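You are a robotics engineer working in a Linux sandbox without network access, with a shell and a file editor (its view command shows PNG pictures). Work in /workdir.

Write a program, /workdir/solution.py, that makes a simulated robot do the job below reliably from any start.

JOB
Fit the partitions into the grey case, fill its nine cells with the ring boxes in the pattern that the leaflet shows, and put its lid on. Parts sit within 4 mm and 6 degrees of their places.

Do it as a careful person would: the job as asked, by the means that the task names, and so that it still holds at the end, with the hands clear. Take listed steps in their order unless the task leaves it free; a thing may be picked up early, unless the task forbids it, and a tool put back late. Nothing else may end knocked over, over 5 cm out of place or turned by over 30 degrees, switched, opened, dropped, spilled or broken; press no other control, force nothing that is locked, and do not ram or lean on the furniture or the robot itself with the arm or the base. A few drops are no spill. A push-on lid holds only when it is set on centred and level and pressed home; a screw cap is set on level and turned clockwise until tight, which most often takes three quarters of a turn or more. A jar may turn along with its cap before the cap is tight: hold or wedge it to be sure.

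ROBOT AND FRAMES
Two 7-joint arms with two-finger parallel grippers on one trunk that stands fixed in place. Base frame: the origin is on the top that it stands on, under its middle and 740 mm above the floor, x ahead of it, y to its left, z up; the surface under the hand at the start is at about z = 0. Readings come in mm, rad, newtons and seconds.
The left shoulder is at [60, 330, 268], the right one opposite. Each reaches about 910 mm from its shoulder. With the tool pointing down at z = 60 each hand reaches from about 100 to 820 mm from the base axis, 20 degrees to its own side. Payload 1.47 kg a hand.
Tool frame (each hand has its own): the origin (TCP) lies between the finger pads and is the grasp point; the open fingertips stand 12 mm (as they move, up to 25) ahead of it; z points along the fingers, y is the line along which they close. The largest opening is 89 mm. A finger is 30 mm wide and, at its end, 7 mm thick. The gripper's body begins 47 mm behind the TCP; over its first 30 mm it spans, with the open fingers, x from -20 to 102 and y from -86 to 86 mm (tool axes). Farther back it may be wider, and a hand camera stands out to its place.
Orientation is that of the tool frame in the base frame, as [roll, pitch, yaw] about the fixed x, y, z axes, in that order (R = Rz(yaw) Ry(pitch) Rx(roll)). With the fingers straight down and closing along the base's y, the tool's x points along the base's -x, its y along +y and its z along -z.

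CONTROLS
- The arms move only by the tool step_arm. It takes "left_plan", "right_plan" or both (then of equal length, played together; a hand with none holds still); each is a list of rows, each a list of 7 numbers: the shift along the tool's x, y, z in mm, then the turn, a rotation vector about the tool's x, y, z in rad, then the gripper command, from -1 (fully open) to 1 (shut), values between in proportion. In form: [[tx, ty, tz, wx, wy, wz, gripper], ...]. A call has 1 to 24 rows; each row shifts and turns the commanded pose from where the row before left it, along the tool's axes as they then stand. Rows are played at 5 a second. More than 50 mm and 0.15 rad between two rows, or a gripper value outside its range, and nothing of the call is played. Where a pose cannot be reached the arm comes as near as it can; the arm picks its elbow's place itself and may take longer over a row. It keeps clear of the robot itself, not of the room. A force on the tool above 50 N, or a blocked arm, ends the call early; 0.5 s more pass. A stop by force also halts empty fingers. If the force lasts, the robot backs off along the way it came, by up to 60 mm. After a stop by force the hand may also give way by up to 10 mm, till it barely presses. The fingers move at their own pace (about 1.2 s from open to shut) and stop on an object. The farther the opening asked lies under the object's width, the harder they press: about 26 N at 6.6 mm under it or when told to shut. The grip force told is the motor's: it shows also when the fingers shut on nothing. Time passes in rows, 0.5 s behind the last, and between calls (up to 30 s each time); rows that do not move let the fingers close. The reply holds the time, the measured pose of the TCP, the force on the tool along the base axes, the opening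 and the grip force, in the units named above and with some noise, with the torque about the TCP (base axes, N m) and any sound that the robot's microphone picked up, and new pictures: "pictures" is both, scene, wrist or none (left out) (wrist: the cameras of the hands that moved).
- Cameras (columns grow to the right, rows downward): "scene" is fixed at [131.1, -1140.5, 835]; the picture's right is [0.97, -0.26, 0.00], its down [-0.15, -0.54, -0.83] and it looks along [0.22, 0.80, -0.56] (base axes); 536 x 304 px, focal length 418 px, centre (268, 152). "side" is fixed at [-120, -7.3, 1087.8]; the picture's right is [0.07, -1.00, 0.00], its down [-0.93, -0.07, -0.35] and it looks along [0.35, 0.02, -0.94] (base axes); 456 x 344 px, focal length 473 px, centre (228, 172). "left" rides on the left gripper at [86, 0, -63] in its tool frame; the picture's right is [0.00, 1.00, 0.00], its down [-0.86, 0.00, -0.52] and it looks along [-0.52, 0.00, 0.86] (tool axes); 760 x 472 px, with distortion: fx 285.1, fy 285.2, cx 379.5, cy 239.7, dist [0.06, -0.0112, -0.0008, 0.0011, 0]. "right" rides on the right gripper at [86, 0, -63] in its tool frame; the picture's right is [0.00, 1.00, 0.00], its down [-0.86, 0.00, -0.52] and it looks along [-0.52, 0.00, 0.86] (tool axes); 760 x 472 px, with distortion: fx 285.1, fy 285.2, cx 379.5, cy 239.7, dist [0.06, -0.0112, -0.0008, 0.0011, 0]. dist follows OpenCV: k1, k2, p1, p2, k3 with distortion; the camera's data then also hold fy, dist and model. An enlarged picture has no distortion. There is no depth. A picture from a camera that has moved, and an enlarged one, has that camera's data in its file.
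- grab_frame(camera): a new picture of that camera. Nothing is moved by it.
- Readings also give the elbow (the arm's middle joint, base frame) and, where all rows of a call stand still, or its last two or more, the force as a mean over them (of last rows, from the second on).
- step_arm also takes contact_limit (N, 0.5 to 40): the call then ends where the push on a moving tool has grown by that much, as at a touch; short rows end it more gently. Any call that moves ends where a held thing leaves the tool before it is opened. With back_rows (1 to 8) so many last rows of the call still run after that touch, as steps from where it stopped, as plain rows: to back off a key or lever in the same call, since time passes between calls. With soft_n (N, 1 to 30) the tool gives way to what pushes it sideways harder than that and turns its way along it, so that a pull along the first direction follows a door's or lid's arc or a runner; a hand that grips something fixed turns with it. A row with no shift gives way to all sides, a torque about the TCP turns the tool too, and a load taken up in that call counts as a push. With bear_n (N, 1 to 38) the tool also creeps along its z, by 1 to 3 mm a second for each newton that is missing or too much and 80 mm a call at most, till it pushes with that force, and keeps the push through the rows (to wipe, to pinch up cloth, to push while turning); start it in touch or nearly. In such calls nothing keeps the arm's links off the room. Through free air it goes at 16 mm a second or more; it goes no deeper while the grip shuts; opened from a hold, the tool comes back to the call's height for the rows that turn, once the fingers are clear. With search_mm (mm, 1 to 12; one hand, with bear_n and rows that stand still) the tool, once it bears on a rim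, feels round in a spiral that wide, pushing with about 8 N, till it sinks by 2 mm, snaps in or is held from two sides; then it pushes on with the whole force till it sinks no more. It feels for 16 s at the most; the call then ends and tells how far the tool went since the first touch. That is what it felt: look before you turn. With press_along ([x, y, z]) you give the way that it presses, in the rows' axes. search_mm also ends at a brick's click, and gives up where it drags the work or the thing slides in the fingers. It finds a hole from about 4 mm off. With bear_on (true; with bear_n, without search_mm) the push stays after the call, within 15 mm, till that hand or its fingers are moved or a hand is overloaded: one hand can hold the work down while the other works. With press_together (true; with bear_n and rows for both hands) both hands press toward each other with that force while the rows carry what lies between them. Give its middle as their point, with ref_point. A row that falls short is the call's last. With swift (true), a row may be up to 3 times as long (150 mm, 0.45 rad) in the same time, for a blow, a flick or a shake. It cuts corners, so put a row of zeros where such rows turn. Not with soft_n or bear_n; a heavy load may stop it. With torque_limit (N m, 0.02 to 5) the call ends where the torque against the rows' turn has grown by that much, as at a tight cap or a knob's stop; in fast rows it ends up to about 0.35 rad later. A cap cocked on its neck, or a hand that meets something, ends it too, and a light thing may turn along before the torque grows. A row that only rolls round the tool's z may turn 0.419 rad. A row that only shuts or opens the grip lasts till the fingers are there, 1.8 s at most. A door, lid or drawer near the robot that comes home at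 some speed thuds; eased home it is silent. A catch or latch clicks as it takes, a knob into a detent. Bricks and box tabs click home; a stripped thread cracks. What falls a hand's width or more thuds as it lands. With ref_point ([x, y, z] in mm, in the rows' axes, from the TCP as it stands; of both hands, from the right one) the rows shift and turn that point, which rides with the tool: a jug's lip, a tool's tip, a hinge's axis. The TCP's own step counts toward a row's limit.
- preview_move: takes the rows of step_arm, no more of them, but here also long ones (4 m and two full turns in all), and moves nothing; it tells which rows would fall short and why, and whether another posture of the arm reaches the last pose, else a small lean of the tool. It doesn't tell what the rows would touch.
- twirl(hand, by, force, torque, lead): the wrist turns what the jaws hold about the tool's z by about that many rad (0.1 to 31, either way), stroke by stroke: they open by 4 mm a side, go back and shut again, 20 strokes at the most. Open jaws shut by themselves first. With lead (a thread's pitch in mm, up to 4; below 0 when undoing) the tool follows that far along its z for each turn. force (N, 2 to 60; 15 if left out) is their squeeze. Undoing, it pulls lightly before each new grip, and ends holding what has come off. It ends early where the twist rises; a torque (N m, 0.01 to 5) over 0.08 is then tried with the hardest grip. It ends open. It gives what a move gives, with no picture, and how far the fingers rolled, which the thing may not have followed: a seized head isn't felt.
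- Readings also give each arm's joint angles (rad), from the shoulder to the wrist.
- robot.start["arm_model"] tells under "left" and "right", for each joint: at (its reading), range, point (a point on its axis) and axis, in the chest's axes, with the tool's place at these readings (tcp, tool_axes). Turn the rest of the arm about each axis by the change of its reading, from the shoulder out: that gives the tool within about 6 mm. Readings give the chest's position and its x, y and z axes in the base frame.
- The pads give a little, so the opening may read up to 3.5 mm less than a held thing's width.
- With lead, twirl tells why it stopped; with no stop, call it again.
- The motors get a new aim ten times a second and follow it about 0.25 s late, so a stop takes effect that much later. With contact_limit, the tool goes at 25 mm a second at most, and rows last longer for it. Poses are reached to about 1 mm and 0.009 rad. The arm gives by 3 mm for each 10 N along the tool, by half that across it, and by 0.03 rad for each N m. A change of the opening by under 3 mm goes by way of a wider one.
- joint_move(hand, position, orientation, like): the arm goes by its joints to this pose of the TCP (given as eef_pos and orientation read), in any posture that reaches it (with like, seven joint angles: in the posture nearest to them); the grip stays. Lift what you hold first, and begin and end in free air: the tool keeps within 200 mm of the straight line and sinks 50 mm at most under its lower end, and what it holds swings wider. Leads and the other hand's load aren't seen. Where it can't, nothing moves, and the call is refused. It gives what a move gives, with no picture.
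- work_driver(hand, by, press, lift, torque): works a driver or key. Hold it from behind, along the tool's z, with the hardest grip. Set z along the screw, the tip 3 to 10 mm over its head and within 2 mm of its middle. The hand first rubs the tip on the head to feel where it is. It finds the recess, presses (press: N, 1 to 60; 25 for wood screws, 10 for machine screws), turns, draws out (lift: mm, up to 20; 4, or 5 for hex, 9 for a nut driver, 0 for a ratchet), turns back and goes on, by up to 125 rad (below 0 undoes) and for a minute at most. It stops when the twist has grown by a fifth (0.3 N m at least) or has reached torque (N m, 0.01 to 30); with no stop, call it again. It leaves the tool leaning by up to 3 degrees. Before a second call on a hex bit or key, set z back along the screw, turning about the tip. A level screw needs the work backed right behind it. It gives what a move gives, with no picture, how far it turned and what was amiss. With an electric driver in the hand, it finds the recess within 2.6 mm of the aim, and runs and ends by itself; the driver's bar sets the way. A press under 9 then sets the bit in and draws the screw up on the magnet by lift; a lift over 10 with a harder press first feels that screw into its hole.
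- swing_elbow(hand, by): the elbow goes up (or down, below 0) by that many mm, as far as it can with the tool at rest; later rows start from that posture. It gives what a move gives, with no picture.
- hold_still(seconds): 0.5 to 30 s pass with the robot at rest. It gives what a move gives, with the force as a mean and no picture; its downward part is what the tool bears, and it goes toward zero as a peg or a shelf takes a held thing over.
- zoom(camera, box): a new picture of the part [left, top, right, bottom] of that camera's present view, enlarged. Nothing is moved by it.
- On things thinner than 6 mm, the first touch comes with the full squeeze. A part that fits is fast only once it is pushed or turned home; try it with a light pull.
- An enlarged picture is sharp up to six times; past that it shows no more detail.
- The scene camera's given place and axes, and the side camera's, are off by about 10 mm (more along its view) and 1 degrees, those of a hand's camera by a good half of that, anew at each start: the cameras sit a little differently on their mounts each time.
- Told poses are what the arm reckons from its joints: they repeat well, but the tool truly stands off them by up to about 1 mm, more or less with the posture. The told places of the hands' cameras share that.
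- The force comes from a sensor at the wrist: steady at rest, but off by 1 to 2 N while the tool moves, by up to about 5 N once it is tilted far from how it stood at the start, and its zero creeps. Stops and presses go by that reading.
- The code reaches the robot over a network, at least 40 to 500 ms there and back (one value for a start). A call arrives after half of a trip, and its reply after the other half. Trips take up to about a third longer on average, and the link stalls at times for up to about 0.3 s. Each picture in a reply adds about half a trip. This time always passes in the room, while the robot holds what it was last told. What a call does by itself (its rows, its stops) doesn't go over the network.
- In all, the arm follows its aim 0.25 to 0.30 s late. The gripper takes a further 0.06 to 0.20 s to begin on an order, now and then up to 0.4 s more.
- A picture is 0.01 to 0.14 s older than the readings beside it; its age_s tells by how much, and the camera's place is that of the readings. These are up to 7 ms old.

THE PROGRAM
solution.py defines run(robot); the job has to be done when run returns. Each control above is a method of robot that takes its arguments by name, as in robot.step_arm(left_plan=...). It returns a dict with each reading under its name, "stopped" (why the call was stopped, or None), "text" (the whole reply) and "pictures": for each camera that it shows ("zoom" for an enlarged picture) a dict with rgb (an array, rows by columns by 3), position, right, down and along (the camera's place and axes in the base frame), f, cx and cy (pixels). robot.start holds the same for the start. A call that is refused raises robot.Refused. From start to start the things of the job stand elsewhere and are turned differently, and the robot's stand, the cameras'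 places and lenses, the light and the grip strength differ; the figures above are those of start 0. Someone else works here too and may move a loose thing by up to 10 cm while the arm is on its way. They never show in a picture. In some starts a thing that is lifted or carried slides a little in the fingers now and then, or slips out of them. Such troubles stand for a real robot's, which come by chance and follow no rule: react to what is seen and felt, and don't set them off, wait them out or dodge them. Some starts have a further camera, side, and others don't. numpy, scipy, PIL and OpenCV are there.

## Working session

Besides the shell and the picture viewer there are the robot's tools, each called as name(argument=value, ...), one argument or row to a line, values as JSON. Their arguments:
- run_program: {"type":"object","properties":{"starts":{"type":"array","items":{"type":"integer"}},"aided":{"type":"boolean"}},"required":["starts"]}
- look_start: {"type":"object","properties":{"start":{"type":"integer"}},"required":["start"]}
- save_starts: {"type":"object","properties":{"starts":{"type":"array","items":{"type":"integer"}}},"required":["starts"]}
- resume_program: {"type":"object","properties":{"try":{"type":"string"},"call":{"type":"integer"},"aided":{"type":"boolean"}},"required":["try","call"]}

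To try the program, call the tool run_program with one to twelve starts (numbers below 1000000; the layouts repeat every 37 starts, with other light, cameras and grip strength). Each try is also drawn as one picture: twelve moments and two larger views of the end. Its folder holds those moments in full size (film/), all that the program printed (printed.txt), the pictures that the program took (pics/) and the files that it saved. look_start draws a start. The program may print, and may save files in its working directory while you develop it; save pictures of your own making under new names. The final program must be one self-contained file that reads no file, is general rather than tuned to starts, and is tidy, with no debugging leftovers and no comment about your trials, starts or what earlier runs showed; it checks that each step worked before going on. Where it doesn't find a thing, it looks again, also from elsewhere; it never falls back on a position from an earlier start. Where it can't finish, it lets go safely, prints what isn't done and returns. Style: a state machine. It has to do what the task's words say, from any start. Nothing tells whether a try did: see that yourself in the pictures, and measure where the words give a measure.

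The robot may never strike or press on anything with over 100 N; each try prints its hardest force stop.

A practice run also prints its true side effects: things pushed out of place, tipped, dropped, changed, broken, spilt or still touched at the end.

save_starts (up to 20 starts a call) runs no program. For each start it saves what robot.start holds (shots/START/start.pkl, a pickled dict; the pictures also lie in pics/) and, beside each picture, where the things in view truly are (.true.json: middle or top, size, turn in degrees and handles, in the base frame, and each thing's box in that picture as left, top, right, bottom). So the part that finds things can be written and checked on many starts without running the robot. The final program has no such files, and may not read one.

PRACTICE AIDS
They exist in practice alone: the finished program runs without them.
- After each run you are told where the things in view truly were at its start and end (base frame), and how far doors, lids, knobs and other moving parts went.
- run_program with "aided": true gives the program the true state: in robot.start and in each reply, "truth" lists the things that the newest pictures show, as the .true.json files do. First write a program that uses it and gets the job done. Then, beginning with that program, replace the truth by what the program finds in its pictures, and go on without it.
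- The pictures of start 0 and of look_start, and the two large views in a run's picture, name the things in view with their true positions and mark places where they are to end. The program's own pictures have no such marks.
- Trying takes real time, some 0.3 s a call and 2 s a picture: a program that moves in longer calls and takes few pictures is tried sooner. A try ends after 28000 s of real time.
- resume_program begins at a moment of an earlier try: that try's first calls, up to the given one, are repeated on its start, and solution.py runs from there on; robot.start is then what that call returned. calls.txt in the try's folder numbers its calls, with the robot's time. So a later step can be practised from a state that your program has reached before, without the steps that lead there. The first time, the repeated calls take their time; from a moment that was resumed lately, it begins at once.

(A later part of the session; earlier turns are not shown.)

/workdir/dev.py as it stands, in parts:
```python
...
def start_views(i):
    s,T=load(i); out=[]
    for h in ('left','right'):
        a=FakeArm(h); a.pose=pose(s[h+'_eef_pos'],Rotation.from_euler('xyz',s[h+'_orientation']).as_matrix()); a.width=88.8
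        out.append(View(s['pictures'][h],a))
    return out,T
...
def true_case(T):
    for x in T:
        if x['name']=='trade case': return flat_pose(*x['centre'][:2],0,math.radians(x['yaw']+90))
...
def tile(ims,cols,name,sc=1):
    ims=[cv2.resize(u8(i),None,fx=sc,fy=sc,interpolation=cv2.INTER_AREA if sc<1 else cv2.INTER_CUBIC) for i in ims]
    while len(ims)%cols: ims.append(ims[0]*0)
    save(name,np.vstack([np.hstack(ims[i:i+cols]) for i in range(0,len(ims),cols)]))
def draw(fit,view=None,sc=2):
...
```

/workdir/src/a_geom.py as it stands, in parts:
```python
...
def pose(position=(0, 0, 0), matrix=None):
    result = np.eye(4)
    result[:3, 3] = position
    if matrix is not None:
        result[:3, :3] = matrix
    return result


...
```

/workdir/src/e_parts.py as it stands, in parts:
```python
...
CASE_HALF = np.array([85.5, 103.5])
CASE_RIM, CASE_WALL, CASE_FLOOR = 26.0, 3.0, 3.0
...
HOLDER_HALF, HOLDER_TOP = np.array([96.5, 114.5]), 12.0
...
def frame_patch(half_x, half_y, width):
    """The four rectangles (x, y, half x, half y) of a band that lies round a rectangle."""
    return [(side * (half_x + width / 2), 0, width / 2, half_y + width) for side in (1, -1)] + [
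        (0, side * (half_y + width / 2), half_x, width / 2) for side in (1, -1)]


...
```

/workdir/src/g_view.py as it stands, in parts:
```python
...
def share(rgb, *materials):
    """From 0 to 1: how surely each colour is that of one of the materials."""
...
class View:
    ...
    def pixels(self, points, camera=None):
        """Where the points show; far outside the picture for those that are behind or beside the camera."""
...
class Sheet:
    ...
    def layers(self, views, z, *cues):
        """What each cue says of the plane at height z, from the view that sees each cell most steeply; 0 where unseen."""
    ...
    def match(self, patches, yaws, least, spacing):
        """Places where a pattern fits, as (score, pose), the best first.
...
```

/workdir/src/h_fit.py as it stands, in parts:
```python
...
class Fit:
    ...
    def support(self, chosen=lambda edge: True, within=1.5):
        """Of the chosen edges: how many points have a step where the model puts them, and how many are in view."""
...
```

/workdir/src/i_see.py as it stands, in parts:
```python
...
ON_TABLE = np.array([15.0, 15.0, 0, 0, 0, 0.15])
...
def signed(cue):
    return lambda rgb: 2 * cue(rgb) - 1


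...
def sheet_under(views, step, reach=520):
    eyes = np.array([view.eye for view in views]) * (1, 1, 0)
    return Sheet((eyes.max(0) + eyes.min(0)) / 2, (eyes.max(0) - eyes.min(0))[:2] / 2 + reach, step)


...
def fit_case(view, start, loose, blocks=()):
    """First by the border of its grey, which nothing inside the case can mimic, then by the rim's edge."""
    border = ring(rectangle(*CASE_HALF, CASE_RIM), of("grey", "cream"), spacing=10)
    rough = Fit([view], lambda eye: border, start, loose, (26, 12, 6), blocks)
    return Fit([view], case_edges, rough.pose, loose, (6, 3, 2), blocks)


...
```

View /workdir/tmp/a.png

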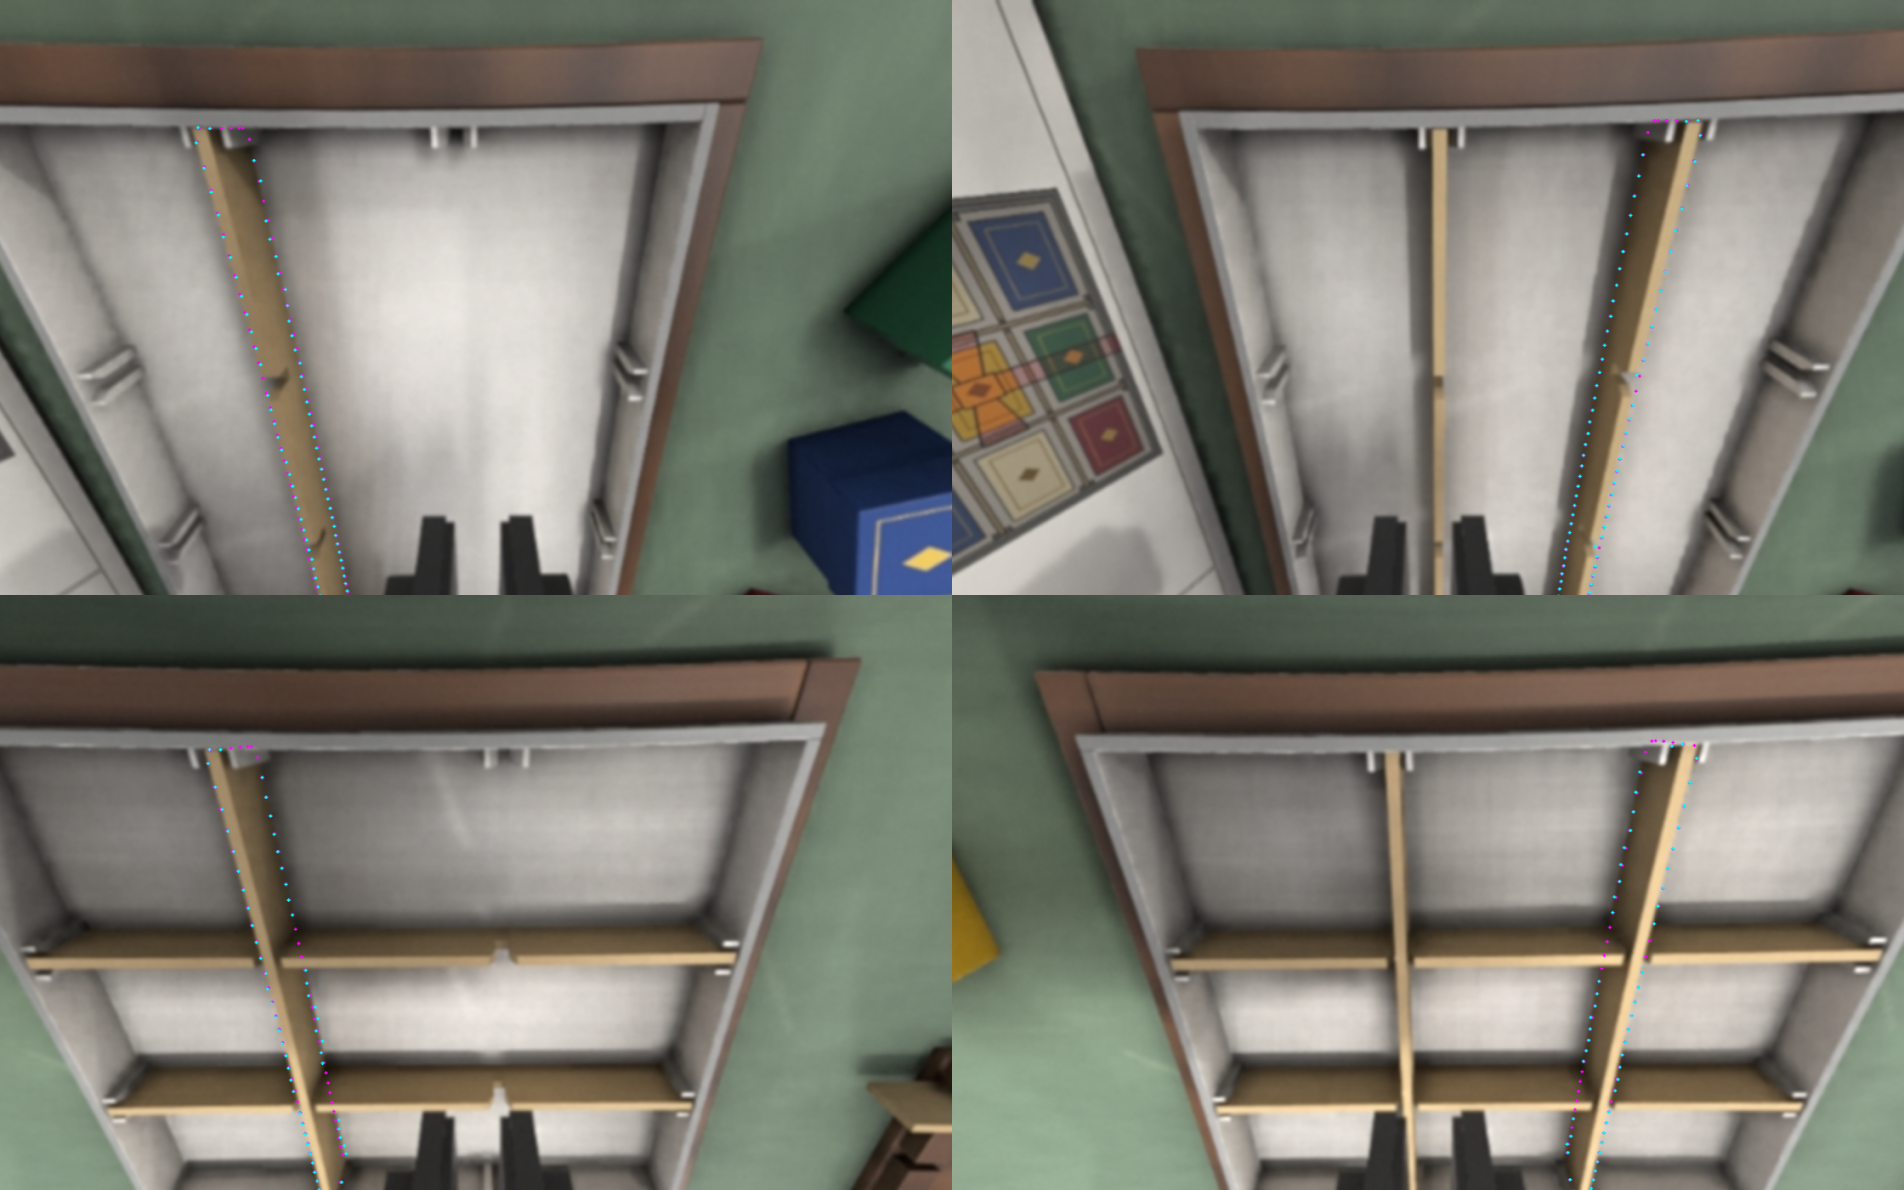

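```bash
cd /workdir; cat > t1.py <<'EOF'
from dev import *
ims=[]
for i in (0,1,5,12,17,19,24,29,32,35):
    views,T=start_views(i)
    sheet = sheet_under(views, 4.0)
    pale, = sheet.layers(views, CASE_RIM / 2, signed(paper))
    wood, bare = sheet.layers(views, HOLDER_TOP, lambda rgb: share(rgb, "wood"), signed(bare_table))
    patches = [(pale, 1.0, [(0, 0, *(CASE_HALF - 10))]), (wood, 1.0, frame_patch(*CASE_HALF, 12)),
               (bare, 0.5, frame_patch(*(HOLDER_HALF + 4), 12))]
    print(i,true_case(T)[:2,3])
    for sc, place in sheet.match(patches, np.radians(np.arange(-84, 91, 6)), 0.7, 150)[:1]:
        view = min(views, key=lambda view: np.linalg.norm(view.pixels(place[:3, 3]) - view.centre + (0, 60)))
        fit = fit_case(view, place, ON_TABLE + (0, 0, 8, 0.01, 0.01, 0))
        print('  ',sc,place[:2,3],fit.support(),fit.pose[:3,3])
        ims.append(draw(fit,sc=1))
tile(ims,3,'a.png',0.8)
EOF
python t1.py
```

```text
0 [365. -10.]
   1.7730067 [372.1 -10.2] (48, 48) [359.31 -11.75   0.23]
1 [365. -60.]
   1.524728 [369.9 -58.5] (48, 48) [368.18 -58.35  -2.22]
5 [ 365. -110.]
   2.0130124 [ 365.8 -106.6] (53, 85) [ 361.81 -113.99    8.7 ]
12 [ 365. -110.]
   1.2411861 [ 368.  -114.7] (46, 47) [ 359.15 -109.7    -1.76]
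17 [365.  40.]
   1.3727734 [372.8  35.6] (48, 48) [365.27  31.37   8.66]
19 [365. -60.]
   1.7472824 [377.2 -57.4] (53, 85) [348.03 -64.23  23.15]
24 [315. -60.]
   1.1425003 [325.7 -56.7] (40, 41) [324.27 -53.11  -0.75]
29 [315. -10.]
   1.3543435 [320.7  -8.5] (41, 41) [317.91 -12.58   4.26]
32 [315. -10.]
   1.3840997 [324.8  -4. ] (41, 41) [313.24 -14.33  14.3 ]
35 [315. -10.]
   1.279752 [314.2 -10. ] (41, 41) [308.14  -4.32  11.57]
```

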